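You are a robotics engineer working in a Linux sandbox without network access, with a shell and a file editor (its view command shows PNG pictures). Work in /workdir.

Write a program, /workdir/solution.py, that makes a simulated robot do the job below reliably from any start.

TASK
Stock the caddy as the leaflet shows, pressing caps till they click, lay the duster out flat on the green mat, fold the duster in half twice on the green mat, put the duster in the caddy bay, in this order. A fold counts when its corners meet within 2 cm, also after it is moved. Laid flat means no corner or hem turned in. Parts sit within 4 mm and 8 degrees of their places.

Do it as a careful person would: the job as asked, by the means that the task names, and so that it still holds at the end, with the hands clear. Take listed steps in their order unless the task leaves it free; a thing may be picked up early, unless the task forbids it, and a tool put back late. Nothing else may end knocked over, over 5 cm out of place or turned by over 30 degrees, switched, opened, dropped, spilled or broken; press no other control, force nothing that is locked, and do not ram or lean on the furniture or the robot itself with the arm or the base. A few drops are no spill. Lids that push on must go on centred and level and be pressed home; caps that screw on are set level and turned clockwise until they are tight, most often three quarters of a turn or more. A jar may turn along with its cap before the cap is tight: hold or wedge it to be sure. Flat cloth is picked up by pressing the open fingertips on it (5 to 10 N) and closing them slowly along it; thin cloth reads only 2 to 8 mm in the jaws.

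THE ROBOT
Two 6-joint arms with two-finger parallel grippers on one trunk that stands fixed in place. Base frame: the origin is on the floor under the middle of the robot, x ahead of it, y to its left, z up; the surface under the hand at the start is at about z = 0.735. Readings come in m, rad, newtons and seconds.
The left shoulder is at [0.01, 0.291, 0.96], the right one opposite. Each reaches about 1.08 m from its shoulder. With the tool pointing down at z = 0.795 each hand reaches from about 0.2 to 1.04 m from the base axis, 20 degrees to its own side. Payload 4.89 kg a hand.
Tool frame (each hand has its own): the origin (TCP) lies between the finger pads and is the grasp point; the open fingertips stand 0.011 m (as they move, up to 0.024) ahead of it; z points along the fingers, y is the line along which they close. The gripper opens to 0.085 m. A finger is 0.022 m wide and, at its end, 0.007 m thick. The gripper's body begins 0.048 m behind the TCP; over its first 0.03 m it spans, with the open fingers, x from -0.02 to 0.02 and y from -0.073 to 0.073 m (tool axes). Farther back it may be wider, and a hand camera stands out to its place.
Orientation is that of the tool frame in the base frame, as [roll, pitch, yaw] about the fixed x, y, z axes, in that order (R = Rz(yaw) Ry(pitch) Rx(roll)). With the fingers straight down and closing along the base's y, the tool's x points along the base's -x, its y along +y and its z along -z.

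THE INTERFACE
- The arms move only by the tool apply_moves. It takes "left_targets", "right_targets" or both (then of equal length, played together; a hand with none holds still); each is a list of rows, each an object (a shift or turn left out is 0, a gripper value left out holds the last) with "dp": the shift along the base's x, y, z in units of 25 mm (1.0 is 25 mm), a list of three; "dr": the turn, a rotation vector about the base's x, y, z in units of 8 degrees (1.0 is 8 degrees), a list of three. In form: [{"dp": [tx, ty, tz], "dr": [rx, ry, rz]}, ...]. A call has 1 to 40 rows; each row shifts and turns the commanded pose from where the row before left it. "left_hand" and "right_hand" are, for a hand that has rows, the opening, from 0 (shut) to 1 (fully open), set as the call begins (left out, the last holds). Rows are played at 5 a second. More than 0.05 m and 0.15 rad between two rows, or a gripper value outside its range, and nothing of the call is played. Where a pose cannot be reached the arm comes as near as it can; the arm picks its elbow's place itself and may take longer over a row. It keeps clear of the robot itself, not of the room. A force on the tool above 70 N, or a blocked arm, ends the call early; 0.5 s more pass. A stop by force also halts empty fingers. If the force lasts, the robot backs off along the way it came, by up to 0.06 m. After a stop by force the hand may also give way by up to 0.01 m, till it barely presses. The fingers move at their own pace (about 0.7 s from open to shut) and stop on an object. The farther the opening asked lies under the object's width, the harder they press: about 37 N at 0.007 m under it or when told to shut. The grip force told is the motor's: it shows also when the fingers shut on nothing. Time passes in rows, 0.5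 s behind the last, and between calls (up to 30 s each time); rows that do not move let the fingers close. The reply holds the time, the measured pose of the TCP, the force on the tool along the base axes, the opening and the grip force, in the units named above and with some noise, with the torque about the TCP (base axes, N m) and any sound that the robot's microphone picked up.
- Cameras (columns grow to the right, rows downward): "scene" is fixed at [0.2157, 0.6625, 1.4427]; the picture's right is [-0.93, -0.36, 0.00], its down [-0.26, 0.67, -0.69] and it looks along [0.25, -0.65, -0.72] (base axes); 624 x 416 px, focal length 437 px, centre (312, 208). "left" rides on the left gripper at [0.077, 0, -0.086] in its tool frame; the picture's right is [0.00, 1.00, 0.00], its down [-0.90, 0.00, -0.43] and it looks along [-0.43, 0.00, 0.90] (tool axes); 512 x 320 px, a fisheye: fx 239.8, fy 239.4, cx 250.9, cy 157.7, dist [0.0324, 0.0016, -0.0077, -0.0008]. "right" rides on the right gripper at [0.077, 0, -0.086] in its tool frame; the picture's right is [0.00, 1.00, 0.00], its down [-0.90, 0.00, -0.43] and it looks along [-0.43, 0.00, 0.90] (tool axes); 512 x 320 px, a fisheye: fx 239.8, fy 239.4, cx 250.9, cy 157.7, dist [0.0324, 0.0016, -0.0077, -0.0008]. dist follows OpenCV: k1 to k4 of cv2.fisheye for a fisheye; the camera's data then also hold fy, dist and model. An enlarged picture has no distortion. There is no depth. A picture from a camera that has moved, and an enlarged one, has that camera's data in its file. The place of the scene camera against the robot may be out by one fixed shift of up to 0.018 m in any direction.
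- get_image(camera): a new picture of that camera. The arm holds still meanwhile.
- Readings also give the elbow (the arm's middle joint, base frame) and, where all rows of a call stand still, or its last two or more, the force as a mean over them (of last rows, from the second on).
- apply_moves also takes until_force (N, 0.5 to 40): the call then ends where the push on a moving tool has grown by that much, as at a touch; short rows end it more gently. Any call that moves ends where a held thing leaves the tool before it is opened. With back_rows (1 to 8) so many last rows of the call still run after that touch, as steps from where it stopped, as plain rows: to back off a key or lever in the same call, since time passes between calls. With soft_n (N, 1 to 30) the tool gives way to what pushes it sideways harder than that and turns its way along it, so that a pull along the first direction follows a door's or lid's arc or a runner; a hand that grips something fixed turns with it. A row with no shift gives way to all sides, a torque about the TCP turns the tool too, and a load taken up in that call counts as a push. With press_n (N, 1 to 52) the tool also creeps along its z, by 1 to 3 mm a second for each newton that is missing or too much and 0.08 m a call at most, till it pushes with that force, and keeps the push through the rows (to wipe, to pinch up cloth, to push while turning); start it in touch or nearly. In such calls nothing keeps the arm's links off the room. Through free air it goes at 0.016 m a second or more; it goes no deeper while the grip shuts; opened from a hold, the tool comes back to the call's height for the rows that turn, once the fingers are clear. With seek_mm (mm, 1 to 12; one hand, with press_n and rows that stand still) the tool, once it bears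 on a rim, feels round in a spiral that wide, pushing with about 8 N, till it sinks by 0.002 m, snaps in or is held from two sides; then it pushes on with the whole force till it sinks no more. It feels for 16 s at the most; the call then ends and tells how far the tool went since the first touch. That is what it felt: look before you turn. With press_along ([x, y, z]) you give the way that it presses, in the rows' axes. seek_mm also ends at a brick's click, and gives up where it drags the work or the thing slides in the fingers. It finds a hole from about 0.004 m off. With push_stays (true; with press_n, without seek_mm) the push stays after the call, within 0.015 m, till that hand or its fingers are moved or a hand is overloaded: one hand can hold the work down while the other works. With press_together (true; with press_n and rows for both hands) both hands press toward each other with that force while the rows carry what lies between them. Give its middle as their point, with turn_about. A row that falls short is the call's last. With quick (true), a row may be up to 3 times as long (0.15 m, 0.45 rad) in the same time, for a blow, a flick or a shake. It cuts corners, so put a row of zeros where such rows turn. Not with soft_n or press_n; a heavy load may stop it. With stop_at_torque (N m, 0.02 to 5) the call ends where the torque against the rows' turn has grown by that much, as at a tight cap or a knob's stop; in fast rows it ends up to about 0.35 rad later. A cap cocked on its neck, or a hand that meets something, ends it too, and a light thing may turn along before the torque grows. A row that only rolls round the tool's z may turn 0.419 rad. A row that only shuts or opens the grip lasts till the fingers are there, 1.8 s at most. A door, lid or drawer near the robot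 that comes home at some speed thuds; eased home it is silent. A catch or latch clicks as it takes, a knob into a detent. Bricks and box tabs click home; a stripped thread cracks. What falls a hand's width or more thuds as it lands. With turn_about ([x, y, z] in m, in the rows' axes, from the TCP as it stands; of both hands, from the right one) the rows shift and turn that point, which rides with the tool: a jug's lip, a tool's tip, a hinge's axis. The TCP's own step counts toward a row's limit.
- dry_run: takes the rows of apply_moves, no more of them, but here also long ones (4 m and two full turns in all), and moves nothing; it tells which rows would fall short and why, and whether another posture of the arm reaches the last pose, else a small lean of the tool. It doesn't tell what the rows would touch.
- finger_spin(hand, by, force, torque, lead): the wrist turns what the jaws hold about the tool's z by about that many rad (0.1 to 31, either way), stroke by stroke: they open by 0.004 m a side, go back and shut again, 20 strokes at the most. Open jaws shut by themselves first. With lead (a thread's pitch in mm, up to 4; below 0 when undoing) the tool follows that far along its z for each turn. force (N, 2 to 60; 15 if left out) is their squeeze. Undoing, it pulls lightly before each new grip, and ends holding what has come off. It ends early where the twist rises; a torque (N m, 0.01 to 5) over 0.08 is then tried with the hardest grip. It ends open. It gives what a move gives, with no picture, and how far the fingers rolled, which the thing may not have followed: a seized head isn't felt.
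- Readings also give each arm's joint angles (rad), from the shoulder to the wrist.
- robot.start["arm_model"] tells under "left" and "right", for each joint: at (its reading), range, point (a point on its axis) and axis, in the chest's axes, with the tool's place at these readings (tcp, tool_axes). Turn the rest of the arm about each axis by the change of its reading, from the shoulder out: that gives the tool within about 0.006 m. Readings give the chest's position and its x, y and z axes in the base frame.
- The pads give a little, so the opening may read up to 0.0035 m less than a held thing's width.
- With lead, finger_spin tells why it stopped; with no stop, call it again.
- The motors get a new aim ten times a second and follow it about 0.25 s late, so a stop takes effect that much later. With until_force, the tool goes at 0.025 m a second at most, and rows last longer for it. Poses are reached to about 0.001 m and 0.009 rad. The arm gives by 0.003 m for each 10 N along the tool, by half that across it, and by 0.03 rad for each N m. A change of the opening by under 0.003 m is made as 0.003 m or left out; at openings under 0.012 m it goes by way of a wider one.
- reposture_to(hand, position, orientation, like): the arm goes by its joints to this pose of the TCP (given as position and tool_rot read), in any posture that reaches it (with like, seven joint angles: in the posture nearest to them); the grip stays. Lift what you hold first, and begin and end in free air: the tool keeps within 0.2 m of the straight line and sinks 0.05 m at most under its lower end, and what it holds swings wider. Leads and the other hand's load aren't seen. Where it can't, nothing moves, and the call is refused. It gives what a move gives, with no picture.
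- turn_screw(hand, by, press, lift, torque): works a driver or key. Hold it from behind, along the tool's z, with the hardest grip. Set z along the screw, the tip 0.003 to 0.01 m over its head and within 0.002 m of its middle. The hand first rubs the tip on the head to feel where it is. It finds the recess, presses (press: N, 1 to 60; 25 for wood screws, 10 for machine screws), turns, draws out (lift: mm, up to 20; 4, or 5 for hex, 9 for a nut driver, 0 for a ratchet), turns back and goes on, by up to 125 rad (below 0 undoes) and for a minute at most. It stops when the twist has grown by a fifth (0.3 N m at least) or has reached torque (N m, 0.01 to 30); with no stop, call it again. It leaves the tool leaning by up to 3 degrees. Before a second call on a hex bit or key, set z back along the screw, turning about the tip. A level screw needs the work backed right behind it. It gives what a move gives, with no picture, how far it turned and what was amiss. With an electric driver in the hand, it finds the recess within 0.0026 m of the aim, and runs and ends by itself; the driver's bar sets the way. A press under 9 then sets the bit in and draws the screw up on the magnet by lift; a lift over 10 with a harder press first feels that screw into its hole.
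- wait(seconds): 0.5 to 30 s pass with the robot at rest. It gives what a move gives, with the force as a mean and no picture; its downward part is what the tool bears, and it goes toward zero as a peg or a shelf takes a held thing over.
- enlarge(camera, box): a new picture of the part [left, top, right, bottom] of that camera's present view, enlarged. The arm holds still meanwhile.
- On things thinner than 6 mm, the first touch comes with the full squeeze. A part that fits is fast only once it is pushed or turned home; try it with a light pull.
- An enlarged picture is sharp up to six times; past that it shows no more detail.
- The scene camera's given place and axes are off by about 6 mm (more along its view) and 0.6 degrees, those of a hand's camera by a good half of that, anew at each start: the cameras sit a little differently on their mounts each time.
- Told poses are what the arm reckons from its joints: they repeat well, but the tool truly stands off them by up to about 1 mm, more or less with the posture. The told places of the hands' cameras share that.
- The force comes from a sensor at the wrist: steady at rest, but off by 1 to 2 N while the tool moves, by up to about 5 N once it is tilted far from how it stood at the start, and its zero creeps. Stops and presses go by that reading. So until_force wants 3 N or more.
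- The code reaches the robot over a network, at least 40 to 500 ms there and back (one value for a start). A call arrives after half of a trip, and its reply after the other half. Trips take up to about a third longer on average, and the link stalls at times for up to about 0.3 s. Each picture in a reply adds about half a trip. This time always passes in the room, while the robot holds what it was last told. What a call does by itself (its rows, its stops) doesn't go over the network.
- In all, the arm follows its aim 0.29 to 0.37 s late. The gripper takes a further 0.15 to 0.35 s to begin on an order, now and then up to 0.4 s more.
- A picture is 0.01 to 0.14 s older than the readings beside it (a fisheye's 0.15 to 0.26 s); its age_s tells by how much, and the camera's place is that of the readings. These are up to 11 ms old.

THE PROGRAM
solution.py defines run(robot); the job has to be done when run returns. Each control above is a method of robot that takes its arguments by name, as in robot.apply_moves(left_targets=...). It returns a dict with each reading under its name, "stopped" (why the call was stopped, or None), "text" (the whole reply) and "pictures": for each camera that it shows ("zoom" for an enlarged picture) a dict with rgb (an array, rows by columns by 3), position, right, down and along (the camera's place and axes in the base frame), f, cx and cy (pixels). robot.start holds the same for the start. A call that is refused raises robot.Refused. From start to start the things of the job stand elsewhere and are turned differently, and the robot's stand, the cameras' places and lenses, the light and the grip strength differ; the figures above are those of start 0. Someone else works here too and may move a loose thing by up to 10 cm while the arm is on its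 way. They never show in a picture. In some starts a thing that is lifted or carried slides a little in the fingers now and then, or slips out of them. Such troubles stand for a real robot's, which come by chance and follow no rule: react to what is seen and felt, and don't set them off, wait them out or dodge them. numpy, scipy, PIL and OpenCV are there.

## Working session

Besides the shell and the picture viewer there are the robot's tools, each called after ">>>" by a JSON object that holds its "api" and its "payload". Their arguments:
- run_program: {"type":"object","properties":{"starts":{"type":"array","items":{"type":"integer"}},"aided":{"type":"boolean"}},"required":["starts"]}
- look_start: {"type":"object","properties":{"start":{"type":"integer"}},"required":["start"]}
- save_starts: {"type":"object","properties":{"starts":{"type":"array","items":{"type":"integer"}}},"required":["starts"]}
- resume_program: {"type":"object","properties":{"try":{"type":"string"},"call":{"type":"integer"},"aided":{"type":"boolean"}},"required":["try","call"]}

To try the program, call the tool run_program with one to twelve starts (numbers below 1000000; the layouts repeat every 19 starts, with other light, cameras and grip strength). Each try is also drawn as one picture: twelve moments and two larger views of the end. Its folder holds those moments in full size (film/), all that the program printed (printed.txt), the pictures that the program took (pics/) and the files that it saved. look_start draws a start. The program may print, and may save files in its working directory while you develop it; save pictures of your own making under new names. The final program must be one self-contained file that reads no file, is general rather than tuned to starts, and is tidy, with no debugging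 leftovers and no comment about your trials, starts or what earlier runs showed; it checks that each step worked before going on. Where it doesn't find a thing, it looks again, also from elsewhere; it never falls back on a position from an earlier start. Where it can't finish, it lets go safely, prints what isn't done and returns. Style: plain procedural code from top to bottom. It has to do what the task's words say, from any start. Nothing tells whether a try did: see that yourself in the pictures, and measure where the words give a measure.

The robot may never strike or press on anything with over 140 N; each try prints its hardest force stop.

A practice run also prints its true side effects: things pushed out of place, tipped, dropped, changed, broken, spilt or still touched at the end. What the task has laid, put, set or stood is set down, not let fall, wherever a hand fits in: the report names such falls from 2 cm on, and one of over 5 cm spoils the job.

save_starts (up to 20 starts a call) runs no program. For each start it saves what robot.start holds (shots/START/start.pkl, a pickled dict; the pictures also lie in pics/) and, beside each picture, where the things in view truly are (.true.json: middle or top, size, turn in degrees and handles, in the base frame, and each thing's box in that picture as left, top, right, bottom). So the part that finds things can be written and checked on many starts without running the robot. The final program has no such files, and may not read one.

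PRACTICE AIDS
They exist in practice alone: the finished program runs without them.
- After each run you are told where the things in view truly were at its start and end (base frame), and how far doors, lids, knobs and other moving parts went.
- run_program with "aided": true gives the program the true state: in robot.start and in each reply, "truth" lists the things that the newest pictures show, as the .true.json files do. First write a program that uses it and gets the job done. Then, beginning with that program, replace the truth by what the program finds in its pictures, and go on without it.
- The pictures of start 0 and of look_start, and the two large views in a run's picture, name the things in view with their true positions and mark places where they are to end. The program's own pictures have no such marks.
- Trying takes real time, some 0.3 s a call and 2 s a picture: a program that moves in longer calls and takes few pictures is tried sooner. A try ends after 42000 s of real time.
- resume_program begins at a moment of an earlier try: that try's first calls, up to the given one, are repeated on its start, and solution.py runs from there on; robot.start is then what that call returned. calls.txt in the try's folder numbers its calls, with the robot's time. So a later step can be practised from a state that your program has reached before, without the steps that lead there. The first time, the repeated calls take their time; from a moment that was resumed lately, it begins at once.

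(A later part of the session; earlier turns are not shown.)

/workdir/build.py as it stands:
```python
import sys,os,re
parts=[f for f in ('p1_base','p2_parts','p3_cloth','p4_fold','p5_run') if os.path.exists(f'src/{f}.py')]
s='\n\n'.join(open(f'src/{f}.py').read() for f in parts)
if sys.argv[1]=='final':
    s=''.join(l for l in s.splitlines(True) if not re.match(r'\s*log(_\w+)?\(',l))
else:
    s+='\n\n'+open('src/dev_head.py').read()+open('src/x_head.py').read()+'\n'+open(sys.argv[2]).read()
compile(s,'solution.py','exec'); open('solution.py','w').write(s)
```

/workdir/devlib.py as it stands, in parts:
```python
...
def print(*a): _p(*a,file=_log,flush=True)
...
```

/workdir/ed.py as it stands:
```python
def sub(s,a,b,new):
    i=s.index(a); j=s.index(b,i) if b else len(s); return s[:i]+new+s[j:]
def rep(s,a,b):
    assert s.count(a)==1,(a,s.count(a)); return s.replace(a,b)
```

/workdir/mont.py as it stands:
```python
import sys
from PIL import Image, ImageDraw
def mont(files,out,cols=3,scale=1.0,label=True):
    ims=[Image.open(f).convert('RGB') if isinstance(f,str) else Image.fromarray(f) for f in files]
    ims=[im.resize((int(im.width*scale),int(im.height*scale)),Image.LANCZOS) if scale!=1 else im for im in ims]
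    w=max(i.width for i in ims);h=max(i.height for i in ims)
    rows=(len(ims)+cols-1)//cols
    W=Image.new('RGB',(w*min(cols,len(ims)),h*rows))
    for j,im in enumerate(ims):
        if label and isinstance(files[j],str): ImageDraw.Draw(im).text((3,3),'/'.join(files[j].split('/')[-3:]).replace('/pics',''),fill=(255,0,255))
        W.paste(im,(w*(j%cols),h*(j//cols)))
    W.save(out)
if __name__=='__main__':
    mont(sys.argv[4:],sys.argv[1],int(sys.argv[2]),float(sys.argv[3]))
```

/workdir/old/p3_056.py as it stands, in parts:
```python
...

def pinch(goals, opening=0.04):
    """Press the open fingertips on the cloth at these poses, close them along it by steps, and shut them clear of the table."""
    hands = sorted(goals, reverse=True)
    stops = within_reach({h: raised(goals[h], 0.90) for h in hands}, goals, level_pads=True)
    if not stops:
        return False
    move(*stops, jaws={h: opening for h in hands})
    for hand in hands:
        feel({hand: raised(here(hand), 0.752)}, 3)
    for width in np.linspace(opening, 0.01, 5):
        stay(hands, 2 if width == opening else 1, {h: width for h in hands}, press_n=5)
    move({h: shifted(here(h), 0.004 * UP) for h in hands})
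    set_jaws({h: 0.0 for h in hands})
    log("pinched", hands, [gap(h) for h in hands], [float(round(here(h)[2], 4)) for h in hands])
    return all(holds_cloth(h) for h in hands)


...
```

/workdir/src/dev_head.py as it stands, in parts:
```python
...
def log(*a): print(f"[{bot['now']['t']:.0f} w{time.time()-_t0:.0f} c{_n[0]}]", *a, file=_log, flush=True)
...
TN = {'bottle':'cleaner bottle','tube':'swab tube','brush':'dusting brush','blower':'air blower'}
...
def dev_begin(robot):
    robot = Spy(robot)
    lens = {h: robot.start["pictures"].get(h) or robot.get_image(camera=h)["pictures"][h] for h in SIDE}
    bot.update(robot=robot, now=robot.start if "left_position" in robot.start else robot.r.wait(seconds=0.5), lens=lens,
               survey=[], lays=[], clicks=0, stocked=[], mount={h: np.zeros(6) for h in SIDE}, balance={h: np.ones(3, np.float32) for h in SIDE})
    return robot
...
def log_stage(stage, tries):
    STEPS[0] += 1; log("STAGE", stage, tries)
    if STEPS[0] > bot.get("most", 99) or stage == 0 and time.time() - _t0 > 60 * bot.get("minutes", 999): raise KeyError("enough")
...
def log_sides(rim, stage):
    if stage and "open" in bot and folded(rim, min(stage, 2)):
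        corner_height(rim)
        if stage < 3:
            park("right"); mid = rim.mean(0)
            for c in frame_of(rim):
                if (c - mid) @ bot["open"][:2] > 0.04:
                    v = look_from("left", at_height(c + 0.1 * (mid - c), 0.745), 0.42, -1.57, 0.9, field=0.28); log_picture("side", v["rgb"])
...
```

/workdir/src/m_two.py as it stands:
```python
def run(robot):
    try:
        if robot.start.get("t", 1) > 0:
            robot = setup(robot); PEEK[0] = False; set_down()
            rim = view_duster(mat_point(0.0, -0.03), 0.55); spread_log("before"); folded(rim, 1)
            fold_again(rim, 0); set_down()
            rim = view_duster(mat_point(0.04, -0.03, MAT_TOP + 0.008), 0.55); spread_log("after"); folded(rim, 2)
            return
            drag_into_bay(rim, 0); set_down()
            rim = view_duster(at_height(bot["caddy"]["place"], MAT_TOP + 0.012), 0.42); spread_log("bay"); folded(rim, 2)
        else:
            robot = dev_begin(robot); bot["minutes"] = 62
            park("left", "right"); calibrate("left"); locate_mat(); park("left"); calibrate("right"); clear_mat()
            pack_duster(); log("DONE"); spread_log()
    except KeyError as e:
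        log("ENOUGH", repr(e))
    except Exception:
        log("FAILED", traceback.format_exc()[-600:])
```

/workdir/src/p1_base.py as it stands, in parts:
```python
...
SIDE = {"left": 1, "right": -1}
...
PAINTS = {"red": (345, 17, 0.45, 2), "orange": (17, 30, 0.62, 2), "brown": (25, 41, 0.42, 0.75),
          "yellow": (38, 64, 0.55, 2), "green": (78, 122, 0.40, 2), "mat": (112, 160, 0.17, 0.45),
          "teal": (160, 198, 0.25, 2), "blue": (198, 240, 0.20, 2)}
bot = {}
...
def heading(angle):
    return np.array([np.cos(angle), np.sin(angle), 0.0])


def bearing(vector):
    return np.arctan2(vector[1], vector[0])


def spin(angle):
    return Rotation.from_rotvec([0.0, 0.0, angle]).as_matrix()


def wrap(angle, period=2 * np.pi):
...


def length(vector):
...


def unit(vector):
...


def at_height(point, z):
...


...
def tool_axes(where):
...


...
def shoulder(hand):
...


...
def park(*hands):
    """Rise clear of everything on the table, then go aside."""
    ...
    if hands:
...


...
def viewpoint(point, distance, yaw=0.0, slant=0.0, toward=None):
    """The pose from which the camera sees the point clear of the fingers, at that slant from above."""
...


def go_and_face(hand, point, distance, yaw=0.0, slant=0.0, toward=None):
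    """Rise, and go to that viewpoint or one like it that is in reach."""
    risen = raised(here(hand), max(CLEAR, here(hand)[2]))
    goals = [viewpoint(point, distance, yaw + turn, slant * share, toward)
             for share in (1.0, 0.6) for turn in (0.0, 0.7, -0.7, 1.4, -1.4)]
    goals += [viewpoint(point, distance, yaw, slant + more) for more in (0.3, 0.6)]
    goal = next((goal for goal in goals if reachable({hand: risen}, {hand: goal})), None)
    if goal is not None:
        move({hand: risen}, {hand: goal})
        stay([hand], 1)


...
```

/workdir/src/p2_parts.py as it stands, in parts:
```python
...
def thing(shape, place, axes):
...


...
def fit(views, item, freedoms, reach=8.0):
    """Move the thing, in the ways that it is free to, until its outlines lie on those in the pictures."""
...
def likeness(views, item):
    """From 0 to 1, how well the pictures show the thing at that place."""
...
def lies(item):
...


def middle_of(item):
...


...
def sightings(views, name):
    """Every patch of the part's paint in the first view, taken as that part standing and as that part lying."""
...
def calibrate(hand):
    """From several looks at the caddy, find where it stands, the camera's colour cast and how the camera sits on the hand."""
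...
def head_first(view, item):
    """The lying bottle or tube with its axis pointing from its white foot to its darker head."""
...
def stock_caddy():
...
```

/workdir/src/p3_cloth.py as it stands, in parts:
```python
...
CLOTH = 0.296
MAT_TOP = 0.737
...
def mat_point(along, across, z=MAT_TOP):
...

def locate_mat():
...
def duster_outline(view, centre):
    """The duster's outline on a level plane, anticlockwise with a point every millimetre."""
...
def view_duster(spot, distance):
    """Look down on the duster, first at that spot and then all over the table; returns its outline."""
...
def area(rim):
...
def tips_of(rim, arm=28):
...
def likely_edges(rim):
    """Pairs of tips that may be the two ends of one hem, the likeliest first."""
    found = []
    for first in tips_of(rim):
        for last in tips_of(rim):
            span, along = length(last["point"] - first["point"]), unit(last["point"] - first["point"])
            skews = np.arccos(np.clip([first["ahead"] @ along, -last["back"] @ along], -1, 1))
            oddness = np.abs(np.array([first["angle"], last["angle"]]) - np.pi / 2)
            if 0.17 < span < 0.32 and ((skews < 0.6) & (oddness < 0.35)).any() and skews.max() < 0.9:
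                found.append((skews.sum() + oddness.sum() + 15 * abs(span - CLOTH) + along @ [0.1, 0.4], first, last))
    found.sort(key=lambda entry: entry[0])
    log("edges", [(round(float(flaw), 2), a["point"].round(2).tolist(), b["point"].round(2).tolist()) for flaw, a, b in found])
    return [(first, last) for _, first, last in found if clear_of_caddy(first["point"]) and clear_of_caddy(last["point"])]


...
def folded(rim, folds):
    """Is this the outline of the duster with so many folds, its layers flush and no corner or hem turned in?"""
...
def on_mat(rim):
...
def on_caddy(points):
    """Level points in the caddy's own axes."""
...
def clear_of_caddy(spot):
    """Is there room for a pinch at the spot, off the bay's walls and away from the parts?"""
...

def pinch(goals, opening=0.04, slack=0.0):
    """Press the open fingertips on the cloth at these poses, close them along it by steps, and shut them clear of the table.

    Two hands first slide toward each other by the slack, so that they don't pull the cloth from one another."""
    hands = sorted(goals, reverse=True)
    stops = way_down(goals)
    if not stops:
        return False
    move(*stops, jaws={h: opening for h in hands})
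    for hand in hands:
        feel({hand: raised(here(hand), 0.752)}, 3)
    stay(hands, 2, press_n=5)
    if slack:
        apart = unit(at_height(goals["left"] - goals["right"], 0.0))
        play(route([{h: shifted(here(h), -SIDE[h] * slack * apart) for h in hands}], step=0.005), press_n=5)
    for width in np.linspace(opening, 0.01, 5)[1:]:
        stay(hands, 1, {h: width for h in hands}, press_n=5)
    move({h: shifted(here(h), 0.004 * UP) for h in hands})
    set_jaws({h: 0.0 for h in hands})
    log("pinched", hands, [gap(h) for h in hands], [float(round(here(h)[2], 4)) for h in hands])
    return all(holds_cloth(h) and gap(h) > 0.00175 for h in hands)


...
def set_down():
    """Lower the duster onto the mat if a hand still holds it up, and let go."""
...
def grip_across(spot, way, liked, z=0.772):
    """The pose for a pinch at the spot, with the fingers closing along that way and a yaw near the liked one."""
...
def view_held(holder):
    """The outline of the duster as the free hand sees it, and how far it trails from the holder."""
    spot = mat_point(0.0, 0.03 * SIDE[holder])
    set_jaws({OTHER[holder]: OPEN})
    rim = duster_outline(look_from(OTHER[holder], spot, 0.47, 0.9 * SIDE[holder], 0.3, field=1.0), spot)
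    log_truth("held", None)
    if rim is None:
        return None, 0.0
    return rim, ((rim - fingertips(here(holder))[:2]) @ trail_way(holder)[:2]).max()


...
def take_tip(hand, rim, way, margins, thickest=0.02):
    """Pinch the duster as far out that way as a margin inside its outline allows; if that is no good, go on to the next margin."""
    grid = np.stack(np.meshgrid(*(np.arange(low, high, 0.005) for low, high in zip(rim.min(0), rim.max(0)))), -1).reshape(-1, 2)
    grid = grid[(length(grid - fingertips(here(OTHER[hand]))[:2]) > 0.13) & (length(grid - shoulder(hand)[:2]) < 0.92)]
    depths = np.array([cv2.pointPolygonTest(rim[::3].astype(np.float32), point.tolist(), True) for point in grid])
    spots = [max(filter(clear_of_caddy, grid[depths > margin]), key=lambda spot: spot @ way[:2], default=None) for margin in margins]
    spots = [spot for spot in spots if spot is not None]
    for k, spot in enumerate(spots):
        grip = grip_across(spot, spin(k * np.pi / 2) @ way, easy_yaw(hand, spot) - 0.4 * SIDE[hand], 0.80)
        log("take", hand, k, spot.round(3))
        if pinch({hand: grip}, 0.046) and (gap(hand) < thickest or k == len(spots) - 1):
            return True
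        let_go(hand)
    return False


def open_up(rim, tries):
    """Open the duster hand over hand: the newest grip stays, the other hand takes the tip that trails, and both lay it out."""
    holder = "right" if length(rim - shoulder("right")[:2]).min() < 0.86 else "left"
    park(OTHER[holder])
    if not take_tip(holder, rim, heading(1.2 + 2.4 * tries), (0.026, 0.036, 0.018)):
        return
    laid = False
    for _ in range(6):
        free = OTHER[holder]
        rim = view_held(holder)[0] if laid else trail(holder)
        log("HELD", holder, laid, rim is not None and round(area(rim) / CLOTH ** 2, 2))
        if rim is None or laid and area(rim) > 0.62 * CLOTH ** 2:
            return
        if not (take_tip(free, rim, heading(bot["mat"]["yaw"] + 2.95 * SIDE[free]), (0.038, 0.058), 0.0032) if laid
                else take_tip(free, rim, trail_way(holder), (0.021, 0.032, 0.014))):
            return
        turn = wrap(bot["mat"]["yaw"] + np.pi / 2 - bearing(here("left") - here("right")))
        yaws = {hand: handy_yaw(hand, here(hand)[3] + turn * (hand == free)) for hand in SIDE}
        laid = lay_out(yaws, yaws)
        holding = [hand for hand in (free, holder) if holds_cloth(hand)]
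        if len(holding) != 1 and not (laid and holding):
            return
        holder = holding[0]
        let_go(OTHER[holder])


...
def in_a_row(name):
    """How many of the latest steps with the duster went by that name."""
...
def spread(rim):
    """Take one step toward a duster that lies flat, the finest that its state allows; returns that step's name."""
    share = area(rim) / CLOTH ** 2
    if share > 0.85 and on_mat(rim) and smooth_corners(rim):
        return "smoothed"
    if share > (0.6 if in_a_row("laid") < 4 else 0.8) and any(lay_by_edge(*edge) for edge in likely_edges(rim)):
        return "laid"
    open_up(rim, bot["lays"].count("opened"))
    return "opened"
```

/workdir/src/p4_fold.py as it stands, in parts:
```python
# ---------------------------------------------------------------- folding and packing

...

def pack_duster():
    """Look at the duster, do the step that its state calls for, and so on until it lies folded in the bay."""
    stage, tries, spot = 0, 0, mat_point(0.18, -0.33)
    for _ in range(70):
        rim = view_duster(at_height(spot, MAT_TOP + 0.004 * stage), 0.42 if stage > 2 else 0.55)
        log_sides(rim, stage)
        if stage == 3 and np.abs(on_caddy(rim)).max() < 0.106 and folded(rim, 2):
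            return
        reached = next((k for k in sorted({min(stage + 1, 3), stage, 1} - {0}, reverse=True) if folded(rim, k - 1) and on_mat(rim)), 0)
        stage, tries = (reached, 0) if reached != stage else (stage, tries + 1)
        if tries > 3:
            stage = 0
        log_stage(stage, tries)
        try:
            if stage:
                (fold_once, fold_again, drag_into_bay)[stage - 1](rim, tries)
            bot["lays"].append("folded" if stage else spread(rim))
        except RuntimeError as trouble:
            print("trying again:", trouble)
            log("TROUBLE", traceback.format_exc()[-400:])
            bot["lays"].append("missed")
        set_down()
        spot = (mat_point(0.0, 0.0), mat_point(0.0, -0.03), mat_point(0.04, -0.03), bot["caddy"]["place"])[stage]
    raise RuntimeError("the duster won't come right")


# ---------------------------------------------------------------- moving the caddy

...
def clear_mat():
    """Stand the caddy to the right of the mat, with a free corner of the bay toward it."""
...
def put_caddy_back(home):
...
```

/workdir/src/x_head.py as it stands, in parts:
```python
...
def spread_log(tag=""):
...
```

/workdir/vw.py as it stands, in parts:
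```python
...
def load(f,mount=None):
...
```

```bash
cd /workdir && python3 build.py dev src/m_two.py >/dev/null; cat > e1.py <<'P'
import glob,re,sys,numpy as np
from vw import load,S
S.log=lambda *a:None; S.log_picture=lambda *a:None; S.PAINTS['yellow']=(38,64,0.44,2)
for d in sorted(glob.glob(f'runs/{sys.argv[1]}*')):
    out=[]
    for l in open(d+'/log.txt'):
        m=re.match(r'\[(\d+) w(\d+) c(\d+)\] +(.*)',l)
        if not m: continue
        t=m[4]; w=t.split()
        if w[0]=='mat': mat=np.array([float(x) for x in re.search(r'\[([^\]]*)\]',t)[1].split()])
        if w[0]=='HELD' and w[2]=='True':
            v=load(f'{d}/views/{int(m[3]):03d}.pkl'); rim=S.duster_outline(v,mat)
            if rim is None: continue
            K=np.array(v['truth']['duster']['own_corners']); found=[]
            hold=np.array(v['now'][w[1]+'_position']); hk=np.linalg.norm(K-hold,axis=1)
            for a in S.tips_of(rim):
                for b in S.tips_of(rim):
                    span,along=S.length(b['point']-a['point']),S.unit(b['point']-a['point'])
                    sk=np.arccos(np.clip([a['ahead']@along,-b['back']@along],-1,1)); odd=np.abs(np.array([a['angle'],b['angle']])-np.pi/2)
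                    if 0.17<span<0.32 and ((sk<0.6)&(odd<0.35)).any() and sk.max()<0.9:
                        da,db=(np.linalg.norm(K[:,:2]-q['point'],axis=1) for q in (a,b))
                        ok=da.min()<0.02 and db.min()<0.02 and (da.argmin()-db.argmin())%2==1
                        found.append((round(sk.sum()+odd.sum()+15*abs(span-S.CLOTH),1),'Y' if ok else 'n',round(min(np.sort(da)[1],np.sort(db)[1])*100)))
            f=min(found,default=('-','',''))
            out.append(f"{m[3]}:{S.area(rim)/S.CLOTH**2:.2f} h{hk.min()*100:.0f} {f[0]}{f[1]}{f[2]}")
    print(d[-8:],' | '.join(out))
P
python3 e1.py 059
```

```text
_start13 169:0.49 h9 0.7Y13 | 196:0.70 h6 0.3Y10 | 427:0.37 h4 1.9n7 | 503:0.36 h4 1.5n16 | 530:0.45 h7 1.4n16 | 579:0.35 h9 -
_start14 151:0.45 h3 1.6n11 | 179:0.59 h9 0.6Y9 | 228:0.41 h9 1.2n13 | 295:0.57 h3 0.7Y11 | 335:0.38 h11 1.8n13 | 412:0.38 h5 1.4n10
_start17 149:0.52 h3 0.7Y10 | 176:0.41 h4 1.5n9 | 203:0.56 h6 1.7n17 | 230:0.61 h6 1.5n19 | 257:0.43 h10 1.2Y5 | 361:0.40 h8 3.1n4 | 388:0.55 h6 1.2Y13 | 415:0.52 h12 0.9Y14 | 455:0.45 h10 2.1n14 | 482:0.42 h7 1.7n12
_start18 172:0.48 h3 1.5n9 | 199:0.74 h7 0.3Y19 | 459:0.32 h3 1.5Y10 | 499:0.30 h10 2.0n10 | 526:0.28 h5 2.5Y7
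_start26 141:0.36 h1 1.9n2 | 168:0.36 h5 1.2n3 | 195:0.58 h7 1.4Y14 | 235:0.47 h9 1.8n6 | 262:0.37 h2 1.8Y6 | 350:0.54 h4 0.9n11 | 377:0.79 h7 0.8Y19
_start30 139:0.52 h6 1.1Y13 | 166:0.75 h6 0.3Y16
9_start5 153:0.58 h3 1.0n18 | 180:0.65 h8 0.5Y16 | 409:0.51 h3 0.9n17 | 449:0.58 h9 1.2n10 | 476:0.45 h6 1.8n15 | 503:0.77 h6 0.9Y17 | 585:0.43 h3 1.3n10 | 625:0.48 h9 1.8n12 | 652:0.38 h7 1.0n10 | 679:0.78 h6 0.7Y19
9_start6 141:0.37 h3 1.4n23 | 168:0.64 h5 0.8Y14 | 398:0.27 h4 2.5n10 | 517:0.28 h5 2.0n6 | 593:0.48 h2 1.2n7 | 633:0.49 h12 1.1Y12 | 669:0.51 h6 1.9n14 | 696:0.52 h9 1.9n6
9_start8 154:0.36 h5 2.1Y11 | 181:0.66 h5 1.3n19 | 485:0.28 h3 2.1n9 | 512:0.21 h5 2.4n9 | 577:0.22 h6 1.6Y7
9_start9 146:0.63 h9 0.6n16 | 173:0.51 h6 1.2n9 | 200:0.51 h7 1.7n11 | 227:0.59 h7 1.1Y17 | 254:0.46 h8 1.8n8 | 481:0.45 h3 1.3n10 | 508:0.51 h5 0.8n15 | 548:0.44 h8 2.0n11 | 575:0.39 h6 1.7n10 | 602:0.34 h6 2.3n12
```

```bash
cd /workdir && cat > e2.py <<'P'
import glob,json,numpy as np, solution as S
for n in range(19):
    m=None
    for f in glob.glob(f'shots/{n}/pics/*.true.json'):
        d=json.load(open(f)); d=d if isinstance(d,list) else d.get('things') or list(d.values())[0]
        for t in d:
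            if 'mat' in t['name']: m=t
    c=np.array(m.get('centre') or m.get('top') or m.get('middle')); c[2]=S.MAT_TOP
    S.bot['mat']={'middle':c,'centre':np.clip([0.52,0.15,S.MAT_TOP],c-[0.03,0.018,0],c+[0.025,0,0]),'yaw':S.wrap(np.radians(m['yaw']),np.pi/2)}
    r=[]
    for ac,dist,yaw,sl in ((0.03,0.47,0.9,0.3),(0.03,0.42,0.9,0.3),(0.03,0.42,0.9,0.4),(0.03,0.38,0.9,0.45),(0.03,0.47,0.9,0.45),(0.03,0.47,0.9,0.6)):
        w=S.viewpoint(S.mat_point(0,ac),dist,yaw,sl); r.append(S.length(w[:3]-0.26*S.tool_axes(w)[:,2]-S.shoulder('right')).round(3))
    print(n,c[:2],np.array(r))
P
python3 e2.py
```

```text
0 [0.458 0.171] [0.766 0.754 0.698 0.668 0.677 0.585]
1 [0.624 0.196] [0.841 0.832 0.776 0.747 0.75  0.656]
2 [0.515 0.222] [0.819 0.809 0.753 0.724 0.729 0.635]
3 [0.505 0.19 ] [0.796 0.786 0.73  0.7   0.706 0.613]
4 [0.465 0.179] [0.775 0.764 0.708 0.678 0.686 0.594]
5 [0.609 0.227] [0.856 0.847 0.791 0.762 0.764 0.67 ]
6 [0.484 0.338] [0.9   0.893 0.837 0.809 0.809 0.716]
7 [0.455 0.22 ] [0.8   0.79  0.734 0.705 0.711 0.618]
8 [0.502 0.304] [0.881 0.873 0.816 0.789 0.79  0.696]
9 [0.544 0.23 ] [0.825 0.816 0.759 0.73  0.735 0.641]
10 [0.593 0.134] [0.796 0.785 0.729 0.7   0.706 0.613]
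11 [0.537 0.274] [0.859 0.851 0.794 0.766 0.768 0.674]
12 [0.587 0.231] [0.846 0.837 0.781 0.752 0.755 0.661]
13 [0.612 0.288] [0.898 0.89  0.833 0.806 0.806 0.711]
14 [0.603 0.316] [0.915 0.908 0.851 0.824 0.823 0.728]
15 [0.58  0.242] [0.848 0.839 0.783 0.754 0.757 0.663]
16 [0.533 0.199] [0.806 0.795 0.739 0.71  0.715 0.622]
17 [0.486 0.192] [0.795 0.784 0.728 0.699 0.705 0.612]
18 [0.653 0.189] [0.855 0.847 0.79  0.762 0.764 0.67 ]
```

```bash
cd /workdir && cp src/p3_cloth.py old/p3_065.py && cp src/p4_fold.py old/p4_065.py && python3 - <<'P'
from ed import *
p='src/p1_base.py'; s=open(p).read()
s=rep(s,'"yellow": (38, 64, 0.55, 2)','"yellow": (38, 64, 0.46, 2)')
s=rep(s,'for more in (0.3, 0.6)]','for more in (0.15, 0.3, 0.6)]')
open(p,'w').write(s)
p='src/p3_cloth.py'; s=open(p).read()
s=rep(s,'0.47, 0.9 * SIDE[holder], 0.3, field=1.0','0.47, 0.9 * SIDE[holder], 0.38, field=1.0')
s=sub(s,'def pinch(goals','    hands = sorted(goals','''def pinch(goals, opening=0.04):
    """Press the open fingertips on the cloth at these poses, close them along it by steps, and shut them clear of the table."""
''')
s=sub(s,'    if slack:','    for width in np.linspace(opening, 0.01','')
s=rep(s,'''    """Pairs of tips that may be the two ends of one hem, the likeliest first."""''','''    """Pairs of tips that may be the two ends of one hem, the likeliest first; unless the duster lies mostly open, only sure ones."""''')
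s=rep(s,'''    return [(first, last) for _, first, last in found if clear_of_caddy(first["point"]) and clear_of_caddy(last["point"])]''',
'''    return [(first, last) for flaw, first, last in found
            if (flaw < 0.75 or area(rim) > 0.62 * CLOTH ** 2) and clear_of_caddy(first["point"]) and clear_of_caddy(last["point"])]''')
s=rep(s,'''        grip = grip_across(spot, spin(k * np.pi / 2) @ way, easy_yaw''','''        out = spot - grid[(depths > 0) & (length(grid - spot) < 0.08)].mean(0) + 0.003 * way[:2]
        grip = grip_across(spot, heading(bearing(out) + k * np.pi / 2), easy_yaw''')
s=rep(s,'if rim is None or laid and area(rim) > 0.62 * CLOTH ** 2:','if rim is None or laid and likely_edges(rim):')
s=rep(s,'(0.038, 0.058), 0.0032)','(0.022, 0.04, 0.058), 0.0032)')
s=rep(s,'''    if share > (0.6 if in_a_row("laid") < 4 else 0.8) and any(''','''    if (share > 0.8 or in_a_row("laid") < 3) and any(''')
s=rep(s,'open_up(rim, bot["lays"].count("opened"))','open_up(rim, in_a_row("opened"))')
open(p,'w').write(s)
p='src/p4_fold.py'; s=open(p).read()
s=sub(s,'def pack_duster','# ------------------------------------------------------------'+'---- moving','''def pack_duster():
    """Look at the duster, do the step that its state calls for, and so on until it lies folded in the bay."""
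    stage, tries, spot = 0, 0, mat_point(0.18, -0.33)
    while len(bot["lays"]) < 60 and in_a_row("missed") < 4:
        try:
            set_down()
            rim = view_duster(at_height(spot, MAT_TOP + 0.004 * stage), 0.42 if stage > 2 else 0.55)
            log_sides(rim, stage)
            if stage == 3 and np.abs(on_caddy(rim)).max() < 0.106 and folded(rim, 2):
                return
            reached = next((k for k in sorted({min(stage + 1, 3), stage, 1} - {0}, reverse=True) if folded(rim, k - 1) and on_mat(rim)), 0)
            stage, tries = (reached, 0) if reached != stage else (stage, tries + 1)
            if tries > 5:
                stage = 0
            log_stage(stage, tries)
            spot = (mat_point(0.0, 0.0), mat_point(0.0, -0.03), mat_point(0.04, -0.03), bot["caddy"]["place"])[stage]
            if stage:
                (fold_once, fold_again, drag_into_bay)[stage - 1](rim, tries)
            bot["lays"].append("folded" if stage else spread(rim))
        except RuntimeError as trouble:
            print("trying again:", trouble)
            log("TROUBLE", traceback.format_exc()[-400:])
            bot["lays"].append("missed")
    raise RuntimeError("the duster won't come right")


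''')
open(p,'w').write(s)
P
cat > src/m_job.py <<'P'
def run(robot):
    robot = dev_begin(robot); bot["minutes"] = 80; home = None
    try:
        park("left", "right"); calibrate("left"); locate_mat(); park("left"); calibrate("right")
        stock_caddy(); home = bot["caddy"]; clear_mat()
        pack_duster(); log("DONE"); spread_log()
    except KeyError as e:
        log("ENOUGH", repr(e))
    except Exception:
        log("FAILED", traceback.format_exc()[-600:])
    if home: park("left"); put_caddy_back(home); log("HOME", (bot["caddy"]["place"] - home["place"]).round(3)); spread_log(); park("left", "right")
P
python3 build.py dev src/m_job.py; cat t1.py; cat src/x_head.py | tail -12; grep -n "yellow" src/p*.py | cut -c1-150
```

```text
from mock import *
import time
np.set_printoptions(precision=3,suppress=True,linewidth=200)
v=stored('057_start27',688); rim=duster_outline(v,np.array([.5,.27,.741])); print(frame_of(rim))
fold_again(rim,0)
for paths,j,o in TR[-14:]:
    print(j,{h:(len(p),fingertips(p[len(p)//2]),p[len(p)//2][3:],fingertips(p[-1]),p[-1][3:]) for h,p in paths.items()})
v=stored('057_start21',952); G['look']=lambda *a:v
rim=duster_outline(v,np.array([.5,.2,.737])); t=time.time(); TR.clear(); open_up(rim,0); print(len(TR),time.time()-t); set_down()
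v=stored('057_start21',983); rim=duster_outline(v,np.array([.5,.2,.737])); print(spread(rim))
print(open('log.txt').read()[-1500:])
    return robot
def side_shot(name):
    c = np.array(TRUTH["duster"]["centre"]); p = bot["robot"].get_image(camera="scene")["pictures"]["scene"]
    u, v = project(dict(p, origin=p["position"], axes=np.array([p["right"], p["down"], p["along"]]).T), c)
    u, v = np.clip(u, 110, 514), np.clip(v, 90, 326)
    log_picture(name, bot["robot"].enlarge(camera="scene", box=[float(u - 110), float(v - 90), float(u + 110), float(v + 90)])["pictures"]["zoom"]["rgb"])
def peek(spot, toward, name="peek"):
    v = look_from("left", at_height(spot, 0.75), 0.26, toward, 0.9, field=0.8); log_picture(name, v["rgb"])
def runno(): return int(os.path.basename(os.getcwd())[:3])
def spread_log(tag=""):
    k = np.array(TRUTH["duster"]["own_corners"]); d = length(k[:, None] - k[None])
    log(" SPREAD", tag, round(d.max() * 1000), [round(d[i, (i + 1) % 4] * 1000) for i in range(4)], np.round((k - k.mean(0)) * 1000).astype(int).tolist())
src/p1_base.py:25:          "yellow": (38, 64, 0.46, 2), "green": (78, 122, 0.40, 2), "mat": (112, 160, 0.17, 0.45),
src/p2_parts.py:325:    return ndimage.gaussian_filter(busy + 0.2 * ~seen, 2.5), ndimage.gaussian_filter(1.0 * paint(colour, "yellow"), 1.0), places[0
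src/p3_cloth.py:34:    mask = ndimage.binary_fill_holes(largest(ndimage.binary_opening(paint(colour, "yellow"), iterations=2)))
```

```bash
cd /workdir && cat > e3.py <<'P'
import glob,re,sys,numpy as np
from vw import load,S
S.log=lambda *a:print(*a); S.log_picture=lambda *a:None
S.bot['caddy']=S.thing(S.CADDY,[5,5,.736],np.eye(3))
for run,a,b,name in (('057_start34',104,108,'bottle'),('056_start0',203,207,'tube')):
    vs=[load(f'runs/{run}/views/{n:03d}.pkl') for n in (a,b)]
    it=max((i for i in S.sightings(vs,name) if S.lies(i)),key=lambda i:i['likeness']); j=S.head_first(vs[1],it)
    t=vs[1]['truth'][S.TN[name]]; print(name,S.middle_of(it)-t['centre'],S.middle_of(j)-t['centre'],np.linalg.det(j['axes']))
    f=S.fit(vs,j,np.eye(6)); print(S.middle_of(f)-t['centre'],f['axes'][:,2],S.likeness(vs,f),S.likeness(vs,j))
for d in sorted(glob.glob('runs/05[79]*')):
    out=[]
    ns=sorted({int(m[1]) for l in open(d+'/log.txt') for m in [re.match(r'\[\d+ w\d+ c(\d+)\] +T view',l)] if m})
    for n in ns[:14]:
        v=load(f'{d}/views/{n:03d}.pkl'); c=np.array([*v['truth']['duster']['centre'][:2],.737]); A=[]
        for th in (0.55,0.46):
            S.PAINTS['yellow']=(38,64,th,2); r=S.duster_outline(v,c); A.append(0 if r is None else S.area(r)/S.CLOTH**2)
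        out.append(round((A[1]-A[0])*1000))
    print(d[5:],out)
P
python3 e3.py
```

```text
head [np.float32(233.0), np.float32(35.0)]
bottle [0.0040864  0.00466386 0.        ] [-0.00068743  0.00102923  0.        ] 1.0
[-0.00228943 -0.00016985 -0.00012261] [-0.7966577  -0.5960609   0.10023928] 0.8574850299401198 0.8363417569193743
head [np.float32(142.0), np.float32(236.0)]
tube [-9.43598411e-05 -8.29029980e-05  0.00000000e+00] [-9.43598411e-05 -8.29029980e-05  0.00000000e+00] 1.0
[-1.18958718e-03 -6.05767932e-05  5.68359514e-06] [-0.99052923 -0.12021718  0.06633002] 0.8901869158878505 0.8992974238875878
057_start21 [7, 6, 7, 8, 8, 6, 6, 8, 8, 7, 8, 7, 7, 7]
057_start26 [8, 6, 7, 7, 6, 9, 6, 10, 9, 9, 0, 9, 9, 10]
057_start27 [8, 7, 8, 8, 8, 8, 8, 7, 8, 7, 7, 5, 3]
057_start29 [8, 7, 7, 6, 7, 10, 10, 5, 8, 6, 7, 4, 7, 5]
057_start30 [7, 6, 7, 6, 7, 9, 9, 7, 7, 6, 6, 7, 7, 9]
057_start31 [11, 10, 7, 10, 9, 7, 7, 9, 8, 6, 6, 10, 9, 7]
057_start34 []
057_start36 [8, 9, 9, 10, 12, 10, 11, 13, 12, 9, 7, 7, 6, 7]
057_start42 [0, 0, 0, 4, 6, 7, 7, 8, 5, 7, 6, 5, 3, 4]
057_start44 [8, 7, 7, 8, 9, 8, 8, 7, 7, 5, 6, 7, 7, 5]
057_start51 [9, 11, 10, 10, 7, 8, 7, 7, 7, 4, 2, 3, 3, 4]
057_start52 []
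059_start13 [9, 5, 2, 2, 2, 0, 2, 6, 7]
059_start14 [9, 6, 10, 8]
059_start17 [8, 9, 9]
059_start18 [8, 6, 6, 6, 6, 5, 5, 3, 3, 7]
059_start26 [8, 8, 8, 7, 7, 7, 6, 5, 3]
059_start30 [8, 7, 5, 5, 2, 3, 3]
059_start5 [8, 8, 9, 6, 6, 3, 4, 4, 4, 4, 8, 12, 8]
059_start6 [7, 9, 6, 6, 6, 4, 3, 6, 7, 7, 10, 9]
059_start8 [8, 7, 7, 5, 6, 5, 7, 6, 6, 2, 4, 7, 10]
059_start9 [8, 8, 7, 8, 8, 5, 5, 10]
```

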